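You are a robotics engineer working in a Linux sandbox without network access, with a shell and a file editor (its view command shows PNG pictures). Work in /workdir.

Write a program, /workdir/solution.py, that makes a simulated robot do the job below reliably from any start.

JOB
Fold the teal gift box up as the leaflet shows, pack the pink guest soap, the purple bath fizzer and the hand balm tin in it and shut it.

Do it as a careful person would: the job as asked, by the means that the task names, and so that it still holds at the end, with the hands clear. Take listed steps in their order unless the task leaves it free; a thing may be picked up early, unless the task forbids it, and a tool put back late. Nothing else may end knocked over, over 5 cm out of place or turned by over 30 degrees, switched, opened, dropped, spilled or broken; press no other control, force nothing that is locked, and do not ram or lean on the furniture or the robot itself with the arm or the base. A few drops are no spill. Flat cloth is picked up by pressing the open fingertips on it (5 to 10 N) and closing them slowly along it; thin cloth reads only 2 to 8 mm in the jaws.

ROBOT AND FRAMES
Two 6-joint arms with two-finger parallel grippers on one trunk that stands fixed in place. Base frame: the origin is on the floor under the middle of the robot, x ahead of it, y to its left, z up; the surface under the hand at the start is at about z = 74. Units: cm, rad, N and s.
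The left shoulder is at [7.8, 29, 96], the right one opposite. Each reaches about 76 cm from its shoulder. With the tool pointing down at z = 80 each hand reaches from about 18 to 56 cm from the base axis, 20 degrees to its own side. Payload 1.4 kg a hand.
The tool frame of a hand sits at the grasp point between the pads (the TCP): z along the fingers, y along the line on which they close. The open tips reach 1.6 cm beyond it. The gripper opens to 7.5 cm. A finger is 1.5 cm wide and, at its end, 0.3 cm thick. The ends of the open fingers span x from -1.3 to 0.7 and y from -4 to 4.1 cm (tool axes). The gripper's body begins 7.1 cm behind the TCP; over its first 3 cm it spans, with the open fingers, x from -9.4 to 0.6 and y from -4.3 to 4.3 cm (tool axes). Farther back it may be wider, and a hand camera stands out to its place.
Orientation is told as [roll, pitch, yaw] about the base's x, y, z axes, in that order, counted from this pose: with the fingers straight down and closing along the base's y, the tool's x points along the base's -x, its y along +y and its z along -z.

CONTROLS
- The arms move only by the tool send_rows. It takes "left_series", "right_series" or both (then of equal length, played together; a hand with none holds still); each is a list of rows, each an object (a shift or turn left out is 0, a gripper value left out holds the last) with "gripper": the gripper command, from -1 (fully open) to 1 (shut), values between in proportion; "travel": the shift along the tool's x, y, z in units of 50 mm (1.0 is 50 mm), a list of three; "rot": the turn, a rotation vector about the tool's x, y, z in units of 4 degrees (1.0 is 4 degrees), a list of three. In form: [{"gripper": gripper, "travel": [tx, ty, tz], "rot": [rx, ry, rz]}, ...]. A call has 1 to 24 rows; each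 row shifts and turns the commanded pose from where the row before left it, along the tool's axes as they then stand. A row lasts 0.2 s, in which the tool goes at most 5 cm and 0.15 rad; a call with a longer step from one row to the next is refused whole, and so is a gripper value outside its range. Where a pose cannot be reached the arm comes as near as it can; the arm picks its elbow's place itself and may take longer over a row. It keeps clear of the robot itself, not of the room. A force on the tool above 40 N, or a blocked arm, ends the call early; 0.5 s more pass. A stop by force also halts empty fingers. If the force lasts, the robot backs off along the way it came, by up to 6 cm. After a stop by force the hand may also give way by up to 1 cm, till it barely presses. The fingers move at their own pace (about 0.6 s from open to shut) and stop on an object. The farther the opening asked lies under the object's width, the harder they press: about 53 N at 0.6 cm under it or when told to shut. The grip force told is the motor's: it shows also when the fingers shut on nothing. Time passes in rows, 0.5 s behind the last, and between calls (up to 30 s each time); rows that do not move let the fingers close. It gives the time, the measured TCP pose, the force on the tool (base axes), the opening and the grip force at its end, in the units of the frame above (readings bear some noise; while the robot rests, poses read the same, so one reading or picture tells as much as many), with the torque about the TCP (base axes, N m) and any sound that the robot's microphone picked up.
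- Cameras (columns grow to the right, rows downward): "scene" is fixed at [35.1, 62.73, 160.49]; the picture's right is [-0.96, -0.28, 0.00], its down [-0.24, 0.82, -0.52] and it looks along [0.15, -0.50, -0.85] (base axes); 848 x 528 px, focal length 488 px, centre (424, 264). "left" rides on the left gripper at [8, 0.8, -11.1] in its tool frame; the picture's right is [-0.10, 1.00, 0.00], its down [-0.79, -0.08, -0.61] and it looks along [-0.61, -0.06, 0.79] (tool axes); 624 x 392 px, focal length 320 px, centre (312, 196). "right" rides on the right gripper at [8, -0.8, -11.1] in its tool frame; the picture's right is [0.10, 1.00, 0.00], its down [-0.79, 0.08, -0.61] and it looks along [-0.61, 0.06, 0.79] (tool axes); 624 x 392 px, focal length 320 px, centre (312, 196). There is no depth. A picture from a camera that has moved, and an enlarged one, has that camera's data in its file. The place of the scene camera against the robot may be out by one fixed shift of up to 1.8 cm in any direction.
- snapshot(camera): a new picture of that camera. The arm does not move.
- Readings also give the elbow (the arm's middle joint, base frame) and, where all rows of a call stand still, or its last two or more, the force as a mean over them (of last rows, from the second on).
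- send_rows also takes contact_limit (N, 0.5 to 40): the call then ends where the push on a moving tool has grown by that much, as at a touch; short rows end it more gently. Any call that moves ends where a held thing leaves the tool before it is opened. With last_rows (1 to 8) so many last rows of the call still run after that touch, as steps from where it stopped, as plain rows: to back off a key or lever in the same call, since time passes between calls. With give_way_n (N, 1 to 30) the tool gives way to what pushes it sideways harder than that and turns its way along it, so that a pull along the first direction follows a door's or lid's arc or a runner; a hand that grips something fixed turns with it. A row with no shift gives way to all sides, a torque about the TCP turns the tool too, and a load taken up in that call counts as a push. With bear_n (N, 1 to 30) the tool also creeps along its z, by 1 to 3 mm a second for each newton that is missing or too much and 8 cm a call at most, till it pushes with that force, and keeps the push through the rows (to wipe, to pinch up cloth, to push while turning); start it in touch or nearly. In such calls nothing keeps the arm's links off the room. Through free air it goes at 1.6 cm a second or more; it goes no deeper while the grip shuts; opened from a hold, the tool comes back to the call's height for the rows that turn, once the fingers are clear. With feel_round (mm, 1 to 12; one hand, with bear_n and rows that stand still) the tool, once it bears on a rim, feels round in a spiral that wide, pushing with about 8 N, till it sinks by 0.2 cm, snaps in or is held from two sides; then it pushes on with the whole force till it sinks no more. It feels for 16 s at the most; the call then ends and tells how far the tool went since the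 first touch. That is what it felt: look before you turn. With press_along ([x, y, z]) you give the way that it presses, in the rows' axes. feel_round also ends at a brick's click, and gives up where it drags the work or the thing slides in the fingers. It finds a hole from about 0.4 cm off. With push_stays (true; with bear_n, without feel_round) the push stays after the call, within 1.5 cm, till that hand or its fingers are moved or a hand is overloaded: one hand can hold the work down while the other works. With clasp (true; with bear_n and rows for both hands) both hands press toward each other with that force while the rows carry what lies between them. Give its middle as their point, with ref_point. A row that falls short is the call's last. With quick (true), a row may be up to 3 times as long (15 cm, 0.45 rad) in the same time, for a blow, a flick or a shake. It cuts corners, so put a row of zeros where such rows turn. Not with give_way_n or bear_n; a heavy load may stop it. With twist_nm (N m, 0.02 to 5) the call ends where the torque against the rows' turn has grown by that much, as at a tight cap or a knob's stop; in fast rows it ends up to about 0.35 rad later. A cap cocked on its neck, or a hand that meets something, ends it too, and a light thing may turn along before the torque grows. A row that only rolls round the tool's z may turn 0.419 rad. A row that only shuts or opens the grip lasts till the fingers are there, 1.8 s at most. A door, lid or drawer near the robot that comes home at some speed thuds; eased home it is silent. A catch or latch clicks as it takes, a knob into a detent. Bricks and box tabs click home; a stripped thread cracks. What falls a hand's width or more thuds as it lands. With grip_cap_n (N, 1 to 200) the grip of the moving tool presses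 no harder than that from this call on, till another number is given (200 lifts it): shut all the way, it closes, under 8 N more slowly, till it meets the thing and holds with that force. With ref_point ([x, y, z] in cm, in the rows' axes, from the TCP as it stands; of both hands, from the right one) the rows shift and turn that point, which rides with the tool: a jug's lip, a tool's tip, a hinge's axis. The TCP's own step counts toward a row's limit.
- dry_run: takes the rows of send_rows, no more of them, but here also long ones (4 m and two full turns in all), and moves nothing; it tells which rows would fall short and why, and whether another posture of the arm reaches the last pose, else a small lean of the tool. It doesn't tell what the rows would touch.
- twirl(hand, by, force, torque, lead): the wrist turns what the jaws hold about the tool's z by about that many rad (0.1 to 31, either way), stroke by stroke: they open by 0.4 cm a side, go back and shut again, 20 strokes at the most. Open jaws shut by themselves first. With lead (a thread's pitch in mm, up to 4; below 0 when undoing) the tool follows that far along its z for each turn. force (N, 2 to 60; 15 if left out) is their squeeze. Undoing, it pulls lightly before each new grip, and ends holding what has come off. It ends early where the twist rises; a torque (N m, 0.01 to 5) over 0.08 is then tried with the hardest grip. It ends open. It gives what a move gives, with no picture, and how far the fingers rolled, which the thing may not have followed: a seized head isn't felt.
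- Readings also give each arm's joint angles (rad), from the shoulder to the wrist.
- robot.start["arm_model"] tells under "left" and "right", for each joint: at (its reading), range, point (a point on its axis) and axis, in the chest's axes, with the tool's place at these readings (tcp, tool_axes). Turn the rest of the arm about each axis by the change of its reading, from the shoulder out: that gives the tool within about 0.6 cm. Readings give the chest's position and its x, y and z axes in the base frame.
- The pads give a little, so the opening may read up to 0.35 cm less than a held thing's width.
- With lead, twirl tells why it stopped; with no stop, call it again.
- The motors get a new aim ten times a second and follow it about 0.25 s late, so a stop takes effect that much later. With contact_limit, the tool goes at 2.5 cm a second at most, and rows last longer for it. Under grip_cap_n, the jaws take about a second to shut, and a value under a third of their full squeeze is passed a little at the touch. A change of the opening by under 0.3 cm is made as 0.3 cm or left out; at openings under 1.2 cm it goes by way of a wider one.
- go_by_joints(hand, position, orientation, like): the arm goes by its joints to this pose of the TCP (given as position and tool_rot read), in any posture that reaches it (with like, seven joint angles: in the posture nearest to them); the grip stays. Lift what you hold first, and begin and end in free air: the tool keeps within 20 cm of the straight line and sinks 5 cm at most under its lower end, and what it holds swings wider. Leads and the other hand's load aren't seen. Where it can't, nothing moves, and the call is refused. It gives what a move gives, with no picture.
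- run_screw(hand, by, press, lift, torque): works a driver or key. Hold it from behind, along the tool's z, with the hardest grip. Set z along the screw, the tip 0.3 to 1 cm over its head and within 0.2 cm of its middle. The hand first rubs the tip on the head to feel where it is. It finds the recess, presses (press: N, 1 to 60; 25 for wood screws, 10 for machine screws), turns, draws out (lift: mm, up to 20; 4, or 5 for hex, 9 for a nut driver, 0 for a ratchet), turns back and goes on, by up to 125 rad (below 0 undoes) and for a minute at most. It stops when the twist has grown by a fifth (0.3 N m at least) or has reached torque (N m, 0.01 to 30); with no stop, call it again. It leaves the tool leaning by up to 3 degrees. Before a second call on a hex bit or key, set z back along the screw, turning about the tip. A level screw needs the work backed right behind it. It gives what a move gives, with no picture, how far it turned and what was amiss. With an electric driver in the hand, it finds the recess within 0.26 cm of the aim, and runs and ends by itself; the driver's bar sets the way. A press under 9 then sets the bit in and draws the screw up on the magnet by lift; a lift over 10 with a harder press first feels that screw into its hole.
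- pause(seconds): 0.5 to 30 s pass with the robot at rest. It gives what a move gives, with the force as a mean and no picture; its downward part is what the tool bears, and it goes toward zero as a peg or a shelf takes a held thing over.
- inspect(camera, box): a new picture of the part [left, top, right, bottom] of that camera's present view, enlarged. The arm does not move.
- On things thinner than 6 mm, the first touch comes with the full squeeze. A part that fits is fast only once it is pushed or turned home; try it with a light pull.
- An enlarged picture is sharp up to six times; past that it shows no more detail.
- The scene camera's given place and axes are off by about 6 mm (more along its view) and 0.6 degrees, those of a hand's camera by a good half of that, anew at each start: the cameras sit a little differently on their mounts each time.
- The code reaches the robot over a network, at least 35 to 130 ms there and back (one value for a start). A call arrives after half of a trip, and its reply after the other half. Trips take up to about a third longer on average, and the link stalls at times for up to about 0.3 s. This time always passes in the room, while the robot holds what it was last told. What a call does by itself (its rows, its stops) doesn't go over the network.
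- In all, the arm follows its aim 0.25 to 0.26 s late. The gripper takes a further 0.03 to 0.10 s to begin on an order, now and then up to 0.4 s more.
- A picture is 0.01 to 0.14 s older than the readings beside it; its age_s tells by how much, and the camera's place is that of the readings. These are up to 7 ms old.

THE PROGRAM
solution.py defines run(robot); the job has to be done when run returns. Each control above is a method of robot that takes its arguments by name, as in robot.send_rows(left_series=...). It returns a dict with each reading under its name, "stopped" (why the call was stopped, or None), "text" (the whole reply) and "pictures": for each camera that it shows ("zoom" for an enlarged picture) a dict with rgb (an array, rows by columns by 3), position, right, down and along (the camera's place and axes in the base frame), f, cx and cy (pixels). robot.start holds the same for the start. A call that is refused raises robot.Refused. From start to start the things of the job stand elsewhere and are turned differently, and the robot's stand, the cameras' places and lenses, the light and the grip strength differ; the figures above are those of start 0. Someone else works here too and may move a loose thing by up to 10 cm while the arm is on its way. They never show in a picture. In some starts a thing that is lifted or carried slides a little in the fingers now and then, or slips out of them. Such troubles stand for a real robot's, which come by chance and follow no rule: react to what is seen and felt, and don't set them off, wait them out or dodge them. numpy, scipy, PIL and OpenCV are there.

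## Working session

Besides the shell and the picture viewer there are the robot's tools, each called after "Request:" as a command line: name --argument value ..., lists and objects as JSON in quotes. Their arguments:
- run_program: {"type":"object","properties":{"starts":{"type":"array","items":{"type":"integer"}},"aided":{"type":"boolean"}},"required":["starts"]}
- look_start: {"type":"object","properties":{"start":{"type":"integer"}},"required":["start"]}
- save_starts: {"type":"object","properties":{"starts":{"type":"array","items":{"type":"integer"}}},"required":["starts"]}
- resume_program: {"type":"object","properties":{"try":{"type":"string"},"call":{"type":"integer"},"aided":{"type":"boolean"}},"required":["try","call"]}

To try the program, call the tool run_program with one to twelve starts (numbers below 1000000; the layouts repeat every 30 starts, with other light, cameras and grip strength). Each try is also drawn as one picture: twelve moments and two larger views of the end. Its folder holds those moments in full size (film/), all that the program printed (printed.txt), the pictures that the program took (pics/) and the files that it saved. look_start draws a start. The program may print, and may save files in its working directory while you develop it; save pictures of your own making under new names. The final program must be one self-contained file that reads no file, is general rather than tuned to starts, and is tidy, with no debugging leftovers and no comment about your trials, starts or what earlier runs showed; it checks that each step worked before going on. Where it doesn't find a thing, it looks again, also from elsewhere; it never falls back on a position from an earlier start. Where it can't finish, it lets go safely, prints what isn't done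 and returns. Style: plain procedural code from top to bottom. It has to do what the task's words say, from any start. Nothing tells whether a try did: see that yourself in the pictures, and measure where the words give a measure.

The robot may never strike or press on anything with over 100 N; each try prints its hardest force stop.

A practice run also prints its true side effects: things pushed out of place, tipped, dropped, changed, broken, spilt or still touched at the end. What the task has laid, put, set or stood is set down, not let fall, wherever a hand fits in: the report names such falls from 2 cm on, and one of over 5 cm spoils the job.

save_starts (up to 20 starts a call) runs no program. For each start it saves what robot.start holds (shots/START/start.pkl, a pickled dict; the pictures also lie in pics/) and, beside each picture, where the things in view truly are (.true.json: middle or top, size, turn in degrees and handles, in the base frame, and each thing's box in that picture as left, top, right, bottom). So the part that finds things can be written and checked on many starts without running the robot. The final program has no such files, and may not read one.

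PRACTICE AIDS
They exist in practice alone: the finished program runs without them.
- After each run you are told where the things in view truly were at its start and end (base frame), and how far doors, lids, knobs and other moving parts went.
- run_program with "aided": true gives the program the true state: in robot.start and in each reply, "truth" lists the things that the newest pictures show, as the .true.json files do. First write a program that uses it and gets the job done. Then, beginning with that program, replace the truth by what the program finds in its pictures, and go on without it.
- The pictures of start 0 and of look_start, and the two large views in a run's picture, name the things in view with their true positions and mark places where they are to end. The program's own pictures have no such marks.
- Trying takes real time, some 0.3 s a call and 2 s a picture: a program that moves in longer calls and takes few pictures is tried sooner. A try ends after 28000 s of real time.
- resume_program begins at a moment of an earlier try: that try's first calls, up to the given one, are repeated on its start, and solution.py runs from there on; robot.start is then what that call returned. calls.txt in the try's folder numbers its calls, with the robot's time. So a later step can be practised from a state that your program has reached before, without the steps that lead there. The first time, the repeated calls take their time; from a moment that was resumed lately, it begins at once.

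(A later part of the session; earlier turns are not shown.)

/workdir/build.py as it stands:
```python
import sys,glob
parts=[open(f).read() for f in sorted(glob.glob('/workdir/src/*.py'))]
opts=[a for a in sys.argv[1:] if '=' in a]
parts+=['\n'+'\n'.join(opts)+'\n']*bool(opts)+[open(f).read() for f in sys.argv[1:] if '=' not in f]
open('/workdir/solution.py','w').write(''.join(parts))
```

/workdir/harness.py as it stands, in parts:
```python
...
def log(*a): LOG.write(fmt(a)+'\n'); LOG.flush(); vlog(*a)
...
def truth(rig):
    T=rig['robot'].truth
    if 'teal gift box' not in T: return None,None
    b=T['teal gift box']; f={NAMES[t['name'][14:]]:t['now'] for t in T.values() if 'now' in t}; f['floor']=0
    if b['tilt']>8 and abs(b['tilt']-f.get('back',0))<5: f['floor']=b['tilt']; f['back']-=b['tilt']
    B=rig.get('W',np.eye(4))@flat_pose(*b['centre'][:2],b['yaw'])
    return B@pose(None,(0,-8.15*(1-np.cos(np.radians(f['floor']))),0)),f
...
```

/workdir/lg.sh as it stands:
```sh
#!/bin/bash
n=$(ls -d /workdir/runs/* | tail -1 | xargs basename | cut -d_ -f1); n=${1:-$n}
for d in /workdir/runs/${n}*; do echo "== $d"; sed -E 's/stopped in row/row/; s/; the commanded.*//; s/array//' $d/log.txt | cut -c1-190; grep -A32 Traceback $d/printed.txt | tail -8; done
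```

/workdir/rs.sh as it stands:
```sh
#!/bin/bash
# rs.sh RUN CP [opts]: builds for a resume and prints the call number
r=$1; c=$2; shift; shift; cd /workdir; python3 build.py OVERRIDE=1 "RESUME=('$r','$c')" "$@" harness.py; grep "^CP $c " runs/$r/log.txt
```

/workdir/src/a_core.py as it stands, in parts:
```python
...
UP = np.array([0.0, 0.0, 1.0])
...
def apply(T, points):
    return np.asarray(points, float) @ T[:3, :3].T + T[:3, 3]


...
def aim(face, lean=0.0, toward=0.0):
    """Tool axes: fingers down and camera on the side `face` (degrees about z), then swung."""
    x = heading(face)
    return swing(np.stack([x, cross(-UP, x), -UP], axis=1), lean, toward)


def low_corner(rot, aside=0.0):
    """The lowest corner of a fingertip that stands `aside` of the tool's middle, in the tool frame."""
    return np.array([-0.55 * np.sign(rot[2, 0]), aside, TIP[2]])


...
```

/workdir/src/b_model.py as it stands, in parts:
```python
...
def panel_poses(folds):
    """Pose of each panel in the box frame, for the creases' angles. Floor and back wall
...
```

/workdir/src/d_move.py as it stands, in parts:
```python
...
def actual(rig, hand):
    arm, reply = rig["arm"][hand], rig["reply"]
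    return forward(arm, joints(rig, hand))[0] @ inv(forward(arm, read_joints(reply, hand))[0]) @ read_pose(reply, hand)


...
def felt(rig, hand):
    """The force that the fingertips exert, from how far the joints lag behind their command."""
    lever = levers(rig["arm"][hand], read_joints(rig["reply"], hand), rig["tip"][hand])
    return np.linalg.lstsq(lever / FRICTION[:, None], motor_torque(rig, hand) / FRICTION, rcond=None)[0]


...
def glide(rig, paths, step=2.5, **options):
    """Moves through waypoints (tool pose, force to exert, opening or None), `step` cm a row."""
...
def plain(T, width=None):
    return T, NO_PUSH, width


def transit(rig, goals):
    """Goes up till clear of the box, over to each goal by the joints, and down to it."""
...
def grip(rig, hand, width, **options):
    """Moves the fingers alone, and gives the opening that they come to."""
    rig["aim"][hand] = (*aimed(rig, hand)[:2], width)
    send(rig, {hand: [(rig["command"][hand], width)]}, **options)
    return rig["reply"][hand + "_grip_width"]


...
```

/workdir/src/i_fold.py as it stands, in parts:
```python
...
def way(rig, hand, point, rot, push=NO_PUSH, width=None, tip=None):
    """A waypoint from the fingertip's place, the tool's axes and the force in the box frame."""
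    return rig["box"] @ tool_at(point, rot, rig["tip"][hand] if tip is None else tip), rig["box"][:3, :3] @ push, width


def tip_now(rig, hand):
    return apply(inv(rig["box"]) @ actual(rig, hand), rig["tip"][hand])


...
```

View /workdir/a.png

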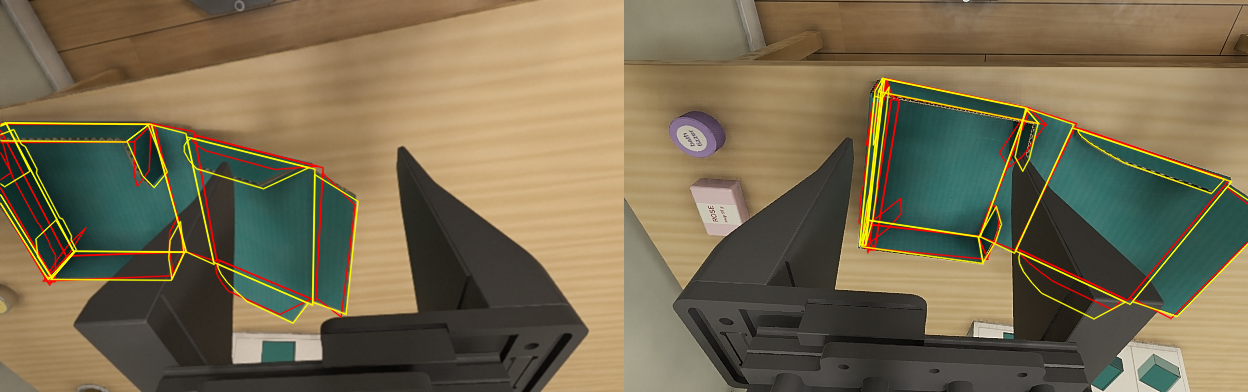

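```bash
cd /workdir && grep -v "^ *thing" runs/062_start30/steps.txt | cut -c1-150 | sed -n 1,135p
```

```text
CP 4.2 call 218 t471 the front wall
 479 hold_down:6 L[1.7 2.2 0.4] F[-0.9 0.1 -22.1] box[-0.2 0.1] -1 t0 fe-=80 side-=88 front=7 be-=83 fe+=80 side+=86 be+=80
 488 raise_front:15 R[-1.1 -8.8 8.] F[-1. 1.6 -0.7] box[-0.2 0.1] -1 t0 fe-=89 side-=83 front=86 top=6 inner=5 fe+=89 side+=83
 492 raise_front:20 R[-1. -12.1 8.] F[1.1 1.8 0.6] box[-0.2 0.1] -1 t0 fe-=92 front=91 fe+=91
 494 raise_front:23 R[-1.6 -5.2 5.4] F[-0.2 0.2 -10.5] box[-0.2 0.1] -1 t0 side-=88 front=82 top=87 inner=13 side+=88
 496 retreat:2 L[1.3 9.7 9.3] F[0. 0.4 1.5] box[-0.2 0.1] -1 t0 top=89
 498 fold_front:10 R[-1.8 -5.8 4.9] F[-0.8 2.5 -12.4] box[-0.3 -0.4] -1 t0 fe-=89 side-=90 top=90 inner=18 fe+=89 side+=90
 500 fold_front:10 R[-3.2 -5.7 1.7] F[-0.9 -0.1 -4.1] box[-1. -1.6] -1 t0 front=88 top=96 inner=41
 502 fold_front:10 R[-3.4 -6.4 0.9] F[-0.4 0.3 -5.7] box[-1.2 -1.4] -0 t0 inner=51
 502 fold_front:10 R[-3.8 -7. 0.6] F[0.5 0.8 -6.] box[-1.4 -1.] 1 t0 inner=63
 STOP 504.6 stopped in row 3 (right hand): the held thing left the tool; the commanded pose is now the measured one
 505 fold_front:10 R[-3.2 -6.7 0.6] F[-0. 0. -0.4] box[-1.1 -0.2] 1 t0 top=78 inner=89
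 507 fold_front:10 R[-2.9 -6.3 0.9] F[0.2 -0. 1.9] box[-0.7 0.] 2 t1 top=81 inner=85
 508 fold_front:15 R[-3.1 -7.8 0.8] F[0.2 -0.2 0.3] box[-0.9 0.4] -0 t0 front=90 top=71 inner=109
 grip right 0.84
 511 let_go:2 R[-4. -8. 4.5] F[-0.2 -0.3 1.8] box[-0.8 0.3] -0 t0 
 look239 [39. -6.1] -5 ag0.97 err[0.1 -0.1] 0.9 front=90/90 top=82/70 inner=114/108
 OVERRIDE top
CP 4.3 call 239 t516 the tabs
 520 seat_tabs:6 R[-1.1 -7.6 2.2] F[0.4 0.1 -1.9] box[-0.1 0.1] -1 t0 
 grip right 0.87
 525 seat_tabs:10 R[-1.1 -7.8 1.9] F[1. 0.8 -16.3] box[-0.1 0.3] -1 t0 
 526 seat_tabs:10 R[-1.1 -7.8 1.9] F[1. 0.9 -20.2] box[-0.1 0.3] -1 t0 
 527 seat_tabs:10 R[-1. -7.8 1.9] F[1. 0.9 -23.8] box[-0.1 0.3] -1 t0 top=75 inner=105
 528 seat_tabs:11 R[-1.1 -7.9 1.9] F[0.1 0.3 -0.9] box[-0.1 0.3] -1 t0 
 531 seat_tabs:6 R[3. -7.9 2.2] F[0.1 0.3 -1.6] box[-0.1 0.3] -1 t0 inner=103
 grip right 0.91
 535 seat_tabs:10 R[2.9 -7.9 1.9] F[0.9 0.7 -15.5] box[-0.1 0.3] 0 t0 
 SOUND 536.1 heard: click, click
 536 seat_tabs:10 R[2.9 -7.9 1.8] F[0.8 0.6 -18.9] box[-0.1 0.3] 0 t0 top=80 inner=100
 537 seat_tabs:11 R[2.8 -7.9 1.9] F[0.1 0. -0.4] box[-0.1 0.3] 0 t0 
 look256 [39. -5.8] -5 ag0.97 err[0.1 0.] 0.2 front=88/90 top=71/80 inner=115/99
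 OVERRIDE top
 OVERRIDE inner
CP 5.0 call 256 t542 fold_lid
CP 5.1 call 256 t542 starting a crease of the lid
 549 hold_down:6 L[10.7 24.1 0.4] F[-0.3 -0.3 -15.4] box[-0.1 -0.] -0 t0 
 555 pinch:3 R[-10. 5.8 3.7] F[0.2 1. -1.3] box[-0.1 -0.] -0 t0 
 grip right 0.25
 563 break_crease:6 R[-9.7 5.9 3.8] F[0.6 2.1 -2.4] box[-0.1 -0.] -1 t0 
 565 let_go:2 R[-9.8 3.8 6.8] F[-0.2 -1. 1.6] box[-0.1 -0.] -1 t0 
 look267 [38.9 -6.1] -6 ag0.97 err[0. -0.2] 0.7
CP 5.2 call 267 t570 starting a crease of the lid
 578 hold_down:6 L[-0.5 30.7 0.2] F[-0.2 -0.4 -15.1] box[-0. 0.2] -1 t0 wing+=7
 583 pinch:3 R[-9.8 5.8 3.8] F[0.3 1.6 -2.3] box[-0. 0.2] -1 t0 
 grip right 0.23
 591 break_crease:6 R[-9.6 5.7 3.7] F[-0. 1.8 -1.5] box[-0. 0.2] -1 t0 
 593 let_go:2 R[-9.8 3.7 6.7] F[-0.4 -1.1 1.9] box[-0. 0.2] -1 t0 
 look278 [38.8 -6.1] -6 ag0.97 err[0.1 -0.2] 0.7
CP 5.3 call 278 t599 starting a crease of the lid
 606 hold_down:6 L[-12. 24.3 0.2] F[0.1 -1.1 -18.] box[-0.1 0.2] 0 t0 flap=7
 612 pinch:3 R[9.6 5.9 4.] F[0.1 0.6 -1.] box[-0.1 0.2] 0 t0 
 grip right 0.23
 620 break_crease:6 R[9.8 5.7 4.] F[-0.1 1.1 -0.6] box[-0.2 0.2] -1 t1 
 622 let_go:2 R[9.9 3.5 6.7] F[-0.2 -0.1 0.6] box[-0.2 0.2] -1 t0 
 look289 [38.5 -6.] -6 ag0.97 err[-0.1 -0.2] 0.4
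CP 5.4 call 289 t627 the back wall
 635 hold_down:6 L[-0.4 16.2 0.2] F[-0.5 -0.3 -20.] box[0.1 0.2] -0 t0 wing-=7
 648 fold_back:10 R[-0.1 -1.4 16.2] F[0. -1. 1.7] box[0.1 0.1] -0 t28 be+=82 floor=28
 650 retreat:2 R[-0. -3.6 20.2] F[0.1 -1.1 1.7] box[0.1 0.1] -0 t28 
 look298 [38.6 -6.] -6 ag0.98 err[-0.1 -0.2] 0.6 floor=29/28
CP 5.5 call 298 t655 a wing
 662 hold_down:6 R[1.7 19. 0.2] F[0.2 -0.1 -21.9] box[0.1 0.2] -1 t28 
 668 catch_edge:9 L[-15.9 24.3 0.] F[1.1 -2.1 -6.5] box[0.1 0.2] -1 t28 
 670 catch_edge:13 L[-16.1 24.3 -0.] F[6. -3. -9.3] box[0.1 0.2] -1 t28 
 672 catch_edge:14 L[-13.4 24.5 0.5] F[2.7 0.3 -0.1] box[0.1 0.2] -1 t28 
 677 raise_panel:19 L[-12.4 24.5 3.] F[4.6 -0.1 0.2] box[0.1 0.2] -1 t28 wing-=75
 678 fold_lid_panel:10 L[-6.9 24.5 2.3] F[3.5 0.4 -2.9] box[0.1 0.2] -1 t28 wing-=135
 680 fold_lid_panel:10 L[-6. 24.7 0.6] F[0.3 -0.7 -8.9] box[0.1 0.2] -1 t28 wing-=172
 681 fold_lid_panel:10 L[-6. 24.7 0.6] F[0.8 -0.7 -10.4] box[0.1 0.2] -1 t28 
 682 fold_lid_panel:10 L[-6. 24.7 0.6] F[0.8 -0.7 -10.3] box[0.1 0.2] -1 t28 
 682 fold_lid_panel:10 L[-6. 24.7 0.6] F[0.8 -0.7 -10.3] box[0.1 0.2] -1 t28 
 684 fold_lid_panel:10 L[-6.2 24.6 1.5] F[-0.1 1.4 1.9] box[0.1 0.2] -1 t28 wing-=156
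 686 fold_lid_panel:10 L[-10.2 24.9 3.] F[-0. -0.2 0.7] box[0.1 0.2] -1 t28 wing-=97
 look316 [38.5 -5.8] -8 ag0.96 err[-0.2 0.1] -1.2 top=94/80 be-=105/82 fe+=129/90 wing-=75/95 flap=26/7 wing+=102/7
 OVERRIDE back ear-
 OVERRIDE front ear+
 OVERRIDE wing-
 OVERRIDE flap
 OVERRIDE wing+
CP 5.6 call 316 t692 a wing
 700 pinch:3 R[-9.7 2.7 4.2] F[0.2 0.8 -2.4] box[0.2 -0.1] 1 t0 back=28 wing-=95 floor=0
 grip right 0.23
 705 drag_once:6 R[-8.4 -1.1 4.1] F[-0. -0.2 -0.5] box[1.6 -1.8] 13 t0 
 707 let_go:2 R[-10. 1.3 7.6] F[-0. -0. 0.5] box[-0.1 -0.2] -0 t0 
 look325 [39.7 -8.4] 5 ag0.95 err[-0.2 -0.6] -1.1 top=94/80
 719 hold_down:6 R[-1.4 18.8 0.2] F[0.3 0.3 -22.2] box[0.1 0.4] 1 t24 back=0 floor=24
 725 catch_edge:9 L[15.1 24.5 0.1] F[-0.1 -0.7 -3.4] box[0.1 0.4] 1 t24 
 727 catch_edge:13 L[13.4 24.8 0.1] F[-4. -0.5 -2.5] box[0.1 0.4] 1 t24 
 728 catch_edge:14 L[13.3 24.7 0.1] F[-6.3 0.3 0.1] box[0.1 0.4] 1 t24 
 732 raise_panel:19 L[12.7 24.7 2.8] F[-5.5 0.4 1.6] box[0.1 0.4] 1 t24 wing+=52
 733 fold_lid_panel:10 L[5.9 24.9 1.5] F[-4.2 1.1 -1.1] box[0.1 0.4] 1 t24 wing+=158
 735 fold_lid_panel:10 L[4.7 25.2 0.8] F[-0.2 -1.2 -10.3] box[0.1 0.4] 1 t24 wing+=172
 736 fold_lid_panel:10 L[4.8 25.2 0.8] F[-0.4 -1.2 -11.4] box[0.1 0.4] 1 t24 
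 736 fold_lid_panel:10 L[4.8 25.2 0.8] F[-0.4 -1.2 -11.4] box[0.1 0.4] 1 t24 
 737 fold_lid_panel:10 L[4.8 25.2 0.8] F[-0.4 -1.1 -11.4] box[0.1 0.4] 1 t24 
 738 fold_lid_panel:10 L[4.7 25.2 1.3] F[-0.8 0.1 -0.8] box[0.1 0.4] 1 t24 wing+=166
 740 fold_lid_panel:10 L[9.1 24.7 3.] F[-0. 0.6 2.1] box[0.1 0.4] 1 t24 wing+=99
 look343 [39.8 -8.1] 6 ag0.96 err[-0.2 -0.3] -0.3 top=94/80 wing+=103/99
CP 5.7 call 343 t747 the flap
 754 hold_down:6 R[-1.5 18.7 0.3] F[0.4 0.6 -22.4] box[0.2 0.3] 0 t22 be+=80 floor=22
 758 catch_edge:9 L[2.6 35.4 -0.] F[0.2 -1.1 -4.4] box[0.2 0.3] 0 t22 
 760 catch_edge:13 L[2.3 33.4 -0.] F[0.4 -5.3 -5.3] box[0.2 0.3] 0 t22 
 761 catch_edge:14 L[2.3 33.4 -0.] F[0.1 -6.8 -1.4] box[0.2 0.3] 0 t22 
 765 raise_panel:19 L[2.3 32.9 2.4] F[0.4 -7.7 -3.5] box[0.2 0.3] 0 t22 flap=52
 766 fold_lid_panel:10 L[2.1 27. 2.6] F[-0.5 -4.1 -1.1] box[0.2 0.3] 0 t22 flap=129
 767 fold_lid_panel:10 L[2.1 26.9 2.6] F[-0.4 -4.1 -0.7] box[0.2 0.3] 0 t22 
 769 fold_lid_panel:10 L[2. 31.1 2.7] F[-0. -0.2 0.5] box[0.2 0.3] 0 t22 flap=68
 look356 [39.6 -6.9] 7 ag0.95 err[-0.3 -0.2] -0.0 top=94/80 flap=71/62
 OVERRIDE flap
CP 5.8 call 356 t774 setting the tray down
 780 pinch:3 R[-9.7 3.2 4.3] F[0.2 0.8 -1.8] box[0.3 0.2] 0 t0 back=22 flap=62 floor=0
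 grip right 0.23
 786 set_tray_down:4 R[-9.6 3.1 4.1] F[0.7 1.7 -2.4] box[-0. 0.2] 0 t0 
 788 let_go:2 R[-10. 0.6 6.6] F[-0.2 -0.6 2.] box[-0. 0.2] 0 t0 
 look365 [39.5 -7.1] 7 ag0.97 err[-0.1 -0.4] 0.1 top=94/80 back=18/22 floor=2/0
CP 6.0 call 365 t793 pack
 802 carry:18 R[3.5 -27.4 1.2] F[0.9 0. -2.6] box[0.1 0.4] -0 t0 
 grip right 4.98
 808 carry:21 R[-0.3 3.4 7.9] F[0. -0.2 0.1] box[0.1 0.4] -0 t0 
 810 carry:22 R[-0.4 3.2 1.3] F[0.5 0.2 -3.3] box[0.1 0.4] -0 t0 
 812 carry:24 R[-0.3 3.4 8.8] F[0.1 -0.1 0.5] box[0.1 0.4] -0 t0 
 821 carry:18 R[-6.4 -26.2 1.] F[1. 0.1 -3.1] box[0.1 0.4] -0 t0 
 grip right 4.71
 828 carry:21 R[5.9 -0.9 8.] F[0.2 -0. -0.1] box[0.1 0.4] -0 t0 
 830 carry:22 R[5.9 -1.1 1.3] F[0.6 0.2 -2.8] box[0.1 0.4] -0 t0 
 832 carry:24 R[5.8 -1. 8.7] F[0.2 0. 0.5] box[0.1 0.4] -0 t0 
 stroke right [54.8 -31.7] [45.4 -28.1] lean 8
 845 stroke:6 R[1.9 -21.2 1.9] F[-0.8 0.5 -4.5] box[0.1 0.4] -0 t0 
 846 stroke:8 R[1.7 -21.2 6.6] F[-0.2 0. 1.4] box[0.1 0.4] -0 t0 
 stroke right [44.1 -28.] [35.1 -23.6] lean 8
 858 stroke:6 R[-8.1 -15.6 1.9] F[-0.3 0.5 -5.] box[0.1 0.4] -0 t0 
 859 stroke:8 R[-8.3 -15.5 6.8] F[0.1 0. 0.6] box[0.1 0.4] -0 t0 
 stroke right [35.2 -24.2] [44.5 -27.7] lean 8
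 868 stroke:6 R[4.2 -21.6 1.7] F[-0.4 0.1 -0.5] box[0.1 0.4] -0 t0 
```

```bash
cd /workdir && for f in $(grep -l "heard: click" runs/*/printed.txt runs/*/log.txt runs/*/steps.txt 2>/dev/null); do echo "== $f"; grep -B4 -A2 "heard: click" $f | cut -c1-170 | head -12; done 2>/dev/null | tail -90
```

```text
== runs/047_start48/log.txt
416 cap R[-1.04 -7.63  2.03] F[ 0.2  0.2 -1. ] box[-0.   0.4] -0 t0 front=90.0 inner=110.2
   tab v -7.52 z 0.28 90.0 69.9 110.2 0.92 12.3 []
417 f8 R[-1.02 -7.67  2.03] F[  0.8   0.6 -11.6] box[-0.   0.4] -0 t0 top=73.4 inner=106.7
   tab v -7.51 z 0.25 89.9 73.4 106.7 0.92 12.8 []
  SOUND heard: click, click
418 f14 R[-1.02 -7.61  1.94] F[  0.9   0.5 -17.2] box[-0.   0.4] -0 t0 front=89.7 top=80.3 inner=100.1
   tab v -7.52 z 0.17 89.7 80.3 100.1 0.92 13.0 ['heard: click, click']
420 f20 R[-1.02 -7.51  1.73] F[  0.5   0.2 -21.8] box[-0.   0.4] -0 t0 
   tab v -7.52 z 0.17 89.7 80.3 100.1 0.92 13.5 []
== runs/062_start30/log.txt
 STOP 504.6 stopped in row 3 (right hand): the held thing left the tool; the commanded pose is now the measured one
 look239 [39. -6.1] -5 ag0.97 err[0.1 -0.1] 0.9 front=90/90 top=82/70 inner=114/108
 OVERRIDE top
CP 4.3 call 239 t516 the tabs
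 SOUND 536.1 heard: click, click
 look256 [39. -5.8] -5 ag0.97 err[0.1 0.] 0.2 front=88/90 top=71/80 inner=115/99
 OVERRIDE top
== runs/062_start30/steps.txt
 528 seat_tabs:11 R[-1.1 -7.9 1.9] F[0.1 0.3 -0.9] box[-0.1 0.3] -1 t0 
 531 seat_tabs:6 R[3. -7.9 2.2] F[0.1 0.3 -1.6] box[-0.1 0.3] -1 t0 inner=103
 grip right 0.91
 535 seat_tabs:10 R[2.9 -7.9 1.9] F[0.9 0.7 -15.5] box[-0.1 0.3] 0 t0 
 SOUND 536.1 heard: click, click
 536 seat_tabs:10 R[2.9 -7.9 1.8] F[0.8 0.6 -18.9] box[-0.1 0.3] 0 t0 top=80 inner=100
 537 seat_tabs:11 R[2.8 -7.9 1.9] F[0.1 0. -0.4] box[-0.1 0.3] 0 t0 
```

```bash
cd /workdir && grep -il "click" runs/*/*.txt | head -20; for r in 044 045 046 047; do echo "== $r"; cut -c1-140 runs/${r}*/log.txt | grep -v "^   tab" | tail -22; done
```

```text
runs/047_start48/log.txt
runs/062_start30/log.txt
runs/062_start30/steps.txt
== 044
time_s: 408.1
left_position: [29.66, 35.57, 96.22]
left_tool_rot: [0.03, -0.052, -0.485]
left_force: [0.3, -0.1, -0.4]
left_mean force: [-0.1, -0.53, -0.98]
left_ft_torque: [-0.02, -0.03, -0.03]
left_grip_width: 0.0
left_gripper_force: 23.7
left_joint angles: [-0.131, -0.03, 0.0, 1.918, 1.194, 1.564, -0.616]
left_elbow: [7.2, 30.21, 122.39]
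right_position: [35.03, -6.57, 77.57]
right_tool_rot: [0.012, -0.269, -0.107]
right_force: [0.3, 1.4, -0.4]
right_mean force: [3.43, 3.52, -1.03]
right_ft_torque: [0.0, 0.07, 0.01]
right_grip_width: 0.85
right_gripper_force: 52.2
right_joint angles: [0.679,
  grip right 2.05 0.0
409 open R[-2.96 -7.48  1.72] F[ 0.3 -0.  -1.1] box[-0.1  0.3] -0 t0 top=69.8
410 gone R[-5.46 -7.44 11.34] F[ 0.2 -0.   0.3] box[-0.1  0.3] -0 t0 
CP tray call 196 t 410.5
== 045
416 press R[-1.31 -7.82  5.64] F[ 0.2  0.1 -5.1] box[0. 0.] -0 t0 
417 f10 R[-1.35 -7.77  5.66] F[  0.3  -0.1 -10.5] box[0. 0.] -0 t0 
["right joints allow a turn about the tool's z of: [2.967, -1.222]"] ['stopped', 'text', 'time_s', "right joints allow a turn about the tool
418 f15 R[-1.31 -7.8   5.65] F[  0.3  -0.2 -15.7] box[0. 0.] -0 t0 
["right joints allow a turn about the tool's z of: [2.967, -1.222]"] ['stopped', 'text', 'time_s', "right joints allow a turn about the tool
419 f20 R[-1.46 -7.64  5.66] F[  0.3  -0.3 -20.6] box[0. 0.] -0 t0 inner=108.2
["right joints allow a turn about the tool's z of: [2.967, -1.222]"] ['stopped', 'text', 'time_s', "right joints allow a turn about the tool
420 f25 R[-1.35 -7.8   5.66] F[  0.2  -0.3 -25.8] box[0. 0.] -0 t0 top=70.1
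["right joints allow a turn about the tool's z of: [2.967, -1.222]"] ['stopped', 'text', 'time_s', "right joints allow a turn about the tool
421 f30 R[-1.54 -7.91  5.51] F[ -0.1  -0.5 -29.9] box[0. 0.] -0 t0 inner=107.9
["right joints allow a turn about the tool's z of: [2.967, -1.222]"] ['stopped', 'text', 'time_s', "right joints allow a turn about the tool
423 gone R[-1.56 -7.93 11.38] F[0.1 0.2 0.1] box[0. 0.] -0 t0 
427 look box[0. 0.] -0 t0 
CP tray call 208 t 427.1
== 046
413 around R[-1.06 -8.    1.81] F[ 0.6 -0.2 -2.3] box[0. 0.] -0 t0 
  grip right 1.56 12.1
416 cap12 R[-0.93 -8.    1.69] F[ 0.2 -0.3 -1.8] box[-0.   0.4] 1 t1 fe-=90.0 back=0.7 front=90.5 inner=110.2
["right joints allow a turn about the tool's z of: [1.222, -2.967]"]
  grip right 1.52 16.6
417 cap20 R[-0.89 -7.95  1.74] F[ 0.4 -0.4 -1.7] box[-0.   0.4] 1 t1 
["right joints allow a turn about the tool's z of: [1.222, -2.967]"]
  grip right 1.5 28.6
418 cap30 R[-0.89 -7.94  1.74] F[ 0.4 -0.4 -1.7] box[-0.   0.4] 1 t1 
["right joints allow a turn about the tool's z of: [1.222, -2.967]"]
  grip right 1.13 41.6
419 cap45 R[-0.73 -6.99  2.56] F[ 1.4 -1.8 -4.7] box[0.2 1. ] 1 t4 back=3.8 top=64.3 inner=115.5
["right joints allow a turn about the tool's z of: [1.222, -2.967]"]
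  grip right 3.04 0.7
425 open R[-0.75 -7.1   2.51] F[ 1.3 -1.7 -4.5] box[0.2 0.4] 1 t2 fe-=89.5 back=1.9 front=88.1 top=65.3 inner=93.2 side+=90.1
426 gone R[-3.3  -5.06 11.76] F[0.4 0.1 0.8] box[-2.  1.] -2 t17 back=3.1 front=86.7 inner=82.3 lid=2.9
CP tray call 204 t 426.4
== 047
413 around R[-0.94 -7.63  2.26] F[ 0.2  0.4 -2.1] box[0. 0.] -0 t0 
  grip right 0.92 12.3
416 cap R[-1.04 -7.63  2.03] F[ 0.2  0.2 -1. ] box[-0.   0.4] -0 t0 front=90.0 inner=110.2
417 f8 R[-1.02 -7.67  2.03] F[  0.8   0.6 -11.6] box[-0.   0.4] -0 t0 top=73.4 inner=106.7
  SOUND heard: click, click
418 f14 R[-1.02 -7.61  1.94] F[  0.9   0.5 -17.2] box[-0.   0.4] -0 t0 front=89.7 top=80.3 inner=100.1
420 f20 R[-1.02 -7.51  1.73] F[  0.5   0.2 -21.8] box[-0.   0.4] -0 t0 
421 f26 R[-1.26 -7.63  0.3 ] F[ -0.8  -1.  -20.2] box[-0.1  0.4] -0 t0 top=82.1 inner=98.4
  grip right 2.99 0.0
422 open R[-1.39 -8.36  0.17] F[ -0.9  -0.5 -20.1] box[-0.1  0.3] -0 t0 top=81.7 inner=97.5
424 gone R[-3.94 -7.99  9.8 ] F[0.3 0.  0.5] box[-0.1  0.3] -1 t0 
CP tray call 205 t 424.0
```

```bash
cd /workdir && cat > exp.py <<'E'

def rep(rig,tag):
    T,A=truth(rig); P=panel_poses(A); tab=apply(P['inner'],(5,-19.62,.13))
    log(tag,'R',np.round(tip_now(rig,'right'),2).tolist(),'F',rig['box'][:3,:3].T@felt(rig,'right'),'w',rig['reply']['right_grip_width'],'fti',A['front'],A['top'],A['inner'],'tab',np.round(tab[1:],2).tolist(),'clicks',rig['clicks'])
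def seat_tabs(rig):
    hand, rot = "right", aim(180, 14, 0)
    rig["tip"][hand] = low_corner(rot)
    transit(rig, {hand: way(rig, hand, (0, -7.8, 7), rot, width=0)})
    rep(rig,'start')
    for v in (-7.45,-7.15):
        glide(rig, {hand: [way(rig, hand, (0, v, 6.5), rot), way(rig, hand, (0, v, 5.7), rot)]}, 1.2)
        for force in (5,12,20,28):
            glide(rig, {hand: [way(rig, hand, (0, v, 5.7), rot, -force * UP)] * 2}, 0.8); rep(rig,f'top{v} {force}')
        glide(rig, {hand: [way(rig, hand, (0, v, 7), rot)]}, 1.2); rep(rig,'off')
    raise SystemExit
E
./rs.sh 062_start30 4.3; python3 build.py OVERRIDE=1 "RESUME=('062_start30','4.3')" harness.py exp.py
```

```text
CP 4.3 call 239 t516 the tabs
```

Request:
resume_program --try "062_start30" --call 239 --aided true

```text
start 30: the program ran to its end; ended at 535 s after 13 calls; force stops 0; side effects: none; picture: runs/063_start30/film.png
truly, at the start (base frame, cm): teal gift box middle [43.5, 18.0, 74.1], turned -11.0 degrees; pink guest soap middle [41.5, -5.8, 75.2], turned 159.0 degrees; teal gift box inside top [43.5, 18.2, 74.3], turned -11.0 degrees; purple bath fizzer middle [43.3, -21.9, 75.1], turned -155.0 degrees; hand balm tin middle [57.3, -14.0, 75.0], turned -154.0 degrees; teal gift box left front ear middle [29.3, 9.9, 74.1], turned to -0.0 degrees (shut 90.0, open 0.0); teal gift box left side middle [31.4, 20.4, 74.1], turned to 0.0 degrees (shut 90.0, open 0.0); teal gift box front wall middle [41.4, 7.4, 74.1], turned to -0.0 degrees (shut 90.0, open 0.0); teal gift box wall top middle [40.8, 4.5, 74.1], turned to -0.0 degrees (shut 90.0, open 0.0); teal gift box inner wall middle [40.2, 1.6, 74.1], turned to -0.0 degrees (shut 90.0, open 0.0); teal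 gift box left back ear middle [33.6, 31.0, 74.1], turned to 0.0 degrees (shut 90.0, open 0.0); teal gift box back wall middle [45.6, 28.6, 74.1], turned to -0.0 degrees (shut 90.0, open 0.0); teal gift box right front ear middle [53.5, 5.0, 74.1], turned to -0.0 degrees (shut 90.0, open 0.0); teal gift box right side middle [55.6, 15.6, 74.1], turned to 0.0 degrees (shut 90.0, open 0.0); teal gift box left lid wing middle [36.7, 41.3, 74.1], turned to 0.0 degrees (shut 90.0, open 0.0); teal gift box right back ear middle [57.7, 26.1, 74.1], turned to 0.0 degrees (shut 90.0, open 0.0)
truly, at the end (base frame, cm): teal gift box middle [38.3, -9.7, 74.2], turned -4.0 degrees; pink guest soap middle [46.9, -33.0, 75.2], turned -179.0 degrees; teal gift box inside top [38.3, -9.5, 74.3], turned -4.0 degrees; purple bath fizzer middle [36.7, -33.2, 75.1], turned -161.0 degrees; hand balm tin middle [56.2, -31.0, 75.0], turned -163.0 degrees; teal gift box wall top middle [37.8, -17.5, 79.6], turned to 69.7 degrees (shut 90.0, open 0.0); teal gift box inner wall middle [37.8, -17.1, 77.1], turned to 108.1 degrees (shut 90.0, open 0.0); teal gift box front wall middle [37.7, -17.8, 76.8], turned to 89.8 degrees (shut 90.0, open 0.0); teal gift box right front ear middle [44.5, -18.0, 76.8], turned to 89.6 degrees (shut 90.0, open 0.0); teal gift box left front ear middle [31.0, -17.0, 76.8], turned to 89.6 degrees (shut 90.0, open 0.0); teal gift box right side middle [47.9, -10.3, 76.8], turned to 89.8 degrees (shut 90.0, open 0.0); teal gift box left side middle [28.6, -9.0, 76.8], turned to 89.5 degrees (shut 90.0, open 0.0); teal gift box right back ear middle [45.6, -1.8, 76.8], turned to 79.7 degrees (shut 90.0, open 0.0); teal gift box left back ear middle [32.1,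 -1.0, 76.8], turned to 82.2 degrees (shut 90.0, open 0.0); teal gift box back wall middle [39.1, 1.1, 74.2], turned to -0.0 degrees (shut 90.0, open 0.0); teal gift box left lid wing middle [28.6, 12.5, 74.2], turned to 1.2 degrees (shut 90.0, open 0.0)
truly, parts that move: teal gift box left front ear turns from 90 (shut) to 0 (open) degrees: -0 at the start, -0 to 91.5 on the way, 89.6 at the end; teal gift box left side turns from 90 (shut) to 0 (open) degrees: 0 at the start, 0 to 90 on the way, 89.5 at the end; teal gift box front wall turns from 90 (shut) to 0 (open) degrees: -0 at the start, -0 to 90.6 on the way, 89.8 at the end; teal gift box wall top turns from 90 (shut) to 0 (open) degrees: -0 at the start, -0 to 97 on the way, 69.7 at the end; teal gift box inner wall turns from 90 (shut) to 0 (open) degrees: -0 at the start, -0 to 109.4 on the way, 108.1 at the end; teal gift box left back ear turns from 90 (shut) to 0 (open) degrees: 0 at the start, 0 to 83 on the way, 82.2 at the end; teal gift box back wall turns from 90 (shut) to 0 (open) degrees: -0 at the start, -0.1 to 0.8 on the way, -0 at the end; teal gift box right front ear turns from 90 (shut) to 0 (open) degrees: -0 at the start, -0 to 91.4 on the way, 89.6 at the end
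```

```bash
cd /workdir && ./lg.sh
```

```text
== /workdir/runs/063_start30
CP 4.3 call 239 t516 the tabs
start R [-0.06, -7.61, 7.23] F [0.5 0. -1.3] w 0.0 fti 89.8 69.8 108.5 tab [-7.29, 0.27] clicks 0
top-7.45 5 R [-0.24, -7.64, 5.54] F [0.2 0. -4.3] w 0.0 fti 89.8 69.6 108.7 tab [-7.29, 0.28] clicks 0
top-7.45 12 R [-0.22, -7.58, 5.51] F [0.2 0.1 -11.2] w 0.0 fti 89.8 69.6 108.7 tab [-7.29, 0.28] clicks 0
top-7.45 20 R [-0.18, -7.63, 5.48] F [0.1 0.2 -19.3] w 0.0 fti 89.8 69.7 108.6 tab [-7.29, 0.28] clicks 0
top-7.45 28 R [-0.36, -7.74, 5.33] F [-0. 0.2 -26.6] w 0.0 fti 89.8 69.7 108.5 tab [-7.28, 0.28] clicks 0
off R [-0.14, -7.57, 6.73] F [-0.1 -0.3 1.2] w 0.0 fti 89.8 69.7 108.5 tab [-7.28, 0.28] clicks 0
top-7.15 5 R [-0.74, -7.64, 4.96] F [-0.1 -0.2 -1.8] w 0.0 fti 89.8 69.7 108.5 tab [-7.28, 0.28] clicks 0
top-7.15 12 R [-1.82, -8.34, 3.6] F [-0.2 -0.5 -1.8] w 0.0 fti 89.8 69.7 108.4 tab [-7.27, 0.28] clicks 0
top-7.15 20 R [-3.62, -9.44, 1.89] F [-0.4 -0.5 -0.8] w 0.0 fti 89.8 69.7 108.3 tab [-7.26, 0.28] clicks 0
top-7.15 28 R [-5.36, -10.48, 0.53] F [-0.3 -0.7 -1.] w 0.0 fti 89.8 69.7 108.2 tab [-7.25, 0.28] clicks 0
off R [-0.25, -7.26, 6.66] F [-0.2 -0.1 1.6] w 0.0 fti 89.8 69.7 108.1 tab [-7.24, 0.28] clicks 0
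END wall 22 cpu 1
```

```bash
cd /workdir && python3 - <<'E'
s=open('exp.py').read()
s=s[:s.index('def seat_tabs')]+'''def seat_tabs(rig):
    hand, rot = "right", aim(180, 14, 0)
    rig["tip"][hand] = low_corner(rot)
    transit(rig, {hand: way(rig, hand, (U, -7.8, 7), rot, width=3.5)})
    rep(rig,'start')
    for cap in CAPS:
        glide(rig, {hand: [way(rig, hand, (U, -7.8, 4), rot), way(rig, hand, (U, -7.8, Z), rot)]}, 1.2)
        grip(rig, hand, 0, grip_cap_n=cap); rep(rig,f'grip {cap}')
        for force in (5,9,13,17,21,25,29):
            if rig["clicks"] < 2 and tip_now(rig, hand)[2] > 1:
                glide(rig, {hand: [way(rig, hand, (U, -7.8, tip_now(rig, hand)[2]), rot, -force * UP)] * 2}, 0.8); rep(rig,f' f {force}')
        glide(rig, {hand: [plain(actual(rig, hand))]})
        grip(rig, hand, 3.5); rep(rig,'off')
        if rig['clicks']>=2: break
    raise SystemExit
'''
open('exp.py','w').write(s)
E
python3 build.py OVERRIDE=1 "RESUME=('062_start30','4.3')" U=0 Z=2.8 "CAPS=(8,8,14)" harness.py exp.py
```

```text
(no output)
```

Request:
resume_program --try "062_start30" --call 239 --aided true

```text
start 30: the program ran to its end; ended at 534 s after 12 calls; force stops 0; side effects: none; picture: runs/064_start30/film.png
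truly, at the start (base frame, cm): teal gift box middle [43.5, 18.0, 74.1], turned -11.0 degrees; pink guest soap middle [41.5, -5.8, 75.2], turned 159.0 degrees; teal gift box inside top [43.5, 18.2, 74.3], turned -11.0 degrees; purple bath fizzer middle [43.3, -21.9, 75.1], turned -155.0 degrees; hand balm tin middle [57.3, -14.0, 75.0], turned -154.0 degrees; teal gift box left front ear middle [29.3, 9.9, 74.1], turned to -0.0 degrees (shut 90.0, open 0.0); teal gift box left side middle [31.4, 20.4, 74.1], turned to 0.0 degrees (shut 90.0, open 0.0); teal gift box front wall middle [41.4, 7.4, 74.1], turned to -0.0 degrees (shut 90.0, open 0.0); teal gift box wall top middle [40.8, 4.5, 74.1], turned to -0.0 degrees (shut 90.0, open 0.0); teal gift box inner wall middle [40.2, 1.6, 74.1], turned to -0.0 degrees (shut 90.0, open 0.0); teal gift box left back ear middle [33.6, 31.0, 74.1], turned to 0.0 degrees (shut 90.0, open 0.0); teal gift box back wall middle [45.6, 28.6, 74.1], turned to -0.0 degrees (shut 90.0, open 0.0); teal gift box right front ear middle [53.5, 5.0, 74.1], turned to -0.0 degrees (shut 90.0, open 0.0); teal gift box right side middle [55.6, 15.6, 74.1], turned to 0.0 degrees (shut 90.0, open 0.0); teal gift box left lid wing middle [36.7, 41.3, 74.1], turned to 0.0 degrees (shut 90.0, open 0.0); teal gift box right back ear middle [57.7, 26.1, 74.1], turned to 0.0 degrees (shut 90.0, open 0.0)
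truly, at the end (base frame, cm): teal gift box middle [39.4, -5.7, 74.2], turned -5.0 degrees; pink guest soap middle [46.9, -33.0, 75.2], turned -179.0 degrees; teal gift box inside top [39.4, -5.5, 74.3], turned -5.0 degrees; purple bath fizzer middle [36.7, -33.2, 75.1], turned -161.0 degrees; hand balm tin middle [56.2, -31.0, 75.0], turned -163.0 degrees; teal gift box wall top middle [38.7, -13.5, 79.5], turned to 79.8 degrees (shut 90.0, open 0.0); teal gift box inner wall middle [38.8, -13.1, 77.0], turned to 99.3 degrees (shut 90.0, open 0.0); teal gift box front wall middle [38.7, -13.8, 76.8], turned to 89.6 degrees (shut 90.0, open 0.0); teal gift box left side middle [29.7, -4.9, 76.8], turned to 89.5 degrees (shut 90.0, open 0.0); teal gift box right side middle [49.0, -6.5, 76.8], turned to 89.8 degrees (shut 90.0, open 0.0); teal gift box left back ear middle [33.3, 3.0, 76.8], turned to 82.3 degrees (shut 90.0, open 0.0); teal gift box right back ear middle [46.8, 2.1, 76.8], turned to 79.9 degrees (shut 90.0, open 0.0); teal gift box back wall middle [40.2, 5.1, 74.2], turned to -0.0 degrees (shut 90.0, open 0.0); teal gift box left lid wing middle [29.9, 16.6, 74.2], turned to 1.3 degrees (shut 90.0, open 0.0); teal gift box lid flap middle [41.8, 25.2, 74.2], turned to 0.1 degrees (shut 90.0, open 0.0); teal gift box lid middle [41.0, 15.4, 74.1], turned to 0.0 degrees (shut 90.0, open 0.0)
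truly, parts that move: teal gift box left front ear turns from 90 (shut) to 0 (open) degrees: -0 at the start, -0 to -0 on the way, -0 at the end; teal gift box left side turns from 90 (shut) to 0 (open) degrees: 0 at the start, 0 to 89.6 on the way, 89.5 at the end; teal gift box front wall turns from 90 (shut) to 0 (open) degrees: -0 at the start, -0 to 90 on the way, 89.6 at the end; teal gift box wall top turns from 90 (shut) to 0 (open) degrees: -0 at the start, -0 to 80.3 on the way, 79.8 at the end; teal gift box inner wall turns from 90 (shut) to 0 (open) degrees: -0 at the start, -0 to 111 on the way, 99.3 at the end; teal gift box left back ear turns from 90 (shut) to 0 (open) degrees: 0 at the start, 0 to 82.3 on the way, 82.3 at the end; teal gift box back wall turns from 90 (shut) to 0 (open) degrees: -0 at the start, -0.2 to -0 on the way, -0 at the end; teal gift box right front ear turns from 90 (shut) to 0 (open) degrees: -0 at the start, -0 to -0 on the way, -0 at the end
```

```bash
cd /workdir && ./lg.sh
```

```text
== /workdir/runs/064_start30
CP 4.3 call 239 t516 the tabs
start R [-0.1, -7.7, 7.19] F [0.4 -0. -1.1] w 3.5 fti 89.8 69.8 108.5 tab [-7.29, 0.27] clicks 0
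grip 8 R [-0.13, -7.85, 2.86] F [-0. -0. -0.2] w 0.87 fti 90.0 69.0 111.0 tab [-7.45, 0.28] clicks 0
 f 5 R [-0.17, -7.78, 2.84] F [0.2 0.1 -5.] w 0.87 fti 90.0 69.0 111.0 tab [-7.45, 0.28] clicks 0
 f 9 R [-0.11, -7.86, 2.87] F [0.2 0.2 -9.2] w 0.87 fti 90.0 69.1 110.9 tab [-7.45, 0.28] clicks 0
 f 13 R [-0.09, -7.84, 2.83] F [0.2 0.2 -13.] w 0.87 fti 90.0 69.2 110.8 tab [-7.45, 0.28] clicks 0
 f 17 R [-0.13, -7.8, 2.78] F [0.2 0.3 -16.9] w 0.87 fti 90.0 69.3 110.7 tab [-7.45, 0.28] clicks 0
 f 21 R [-0.07, -7.77, 2.77] F [0.2 0.3 -21.1] w 0.89 fti 89.9 71.6 108.6 tab [-7.46, 0.25] clicks 0
 f 25 R [-0.16, -7.82, 2.64] F [0.2 0.3 -24.7] w 0.89 fti 89.7 77.6 102.8 tab [-7.46, 0.17] clicks 0
 SOUND 531.4 heard: click, click
 f 29 R [-0.3, -7.94, 2.38] F [0. 0.2 -28.2] w 0.89 fti 89.8 80.3 100.1 tab [-7.45, 0.14] clicks 2
off R [-0.12, -7.86, 2.71] F [0.2 0.3 -2.] w 3.5 fti 89.6 79.8 99.3 tab [-7.33, 0.15] clicks 2
END wall 26 cpu 0
```

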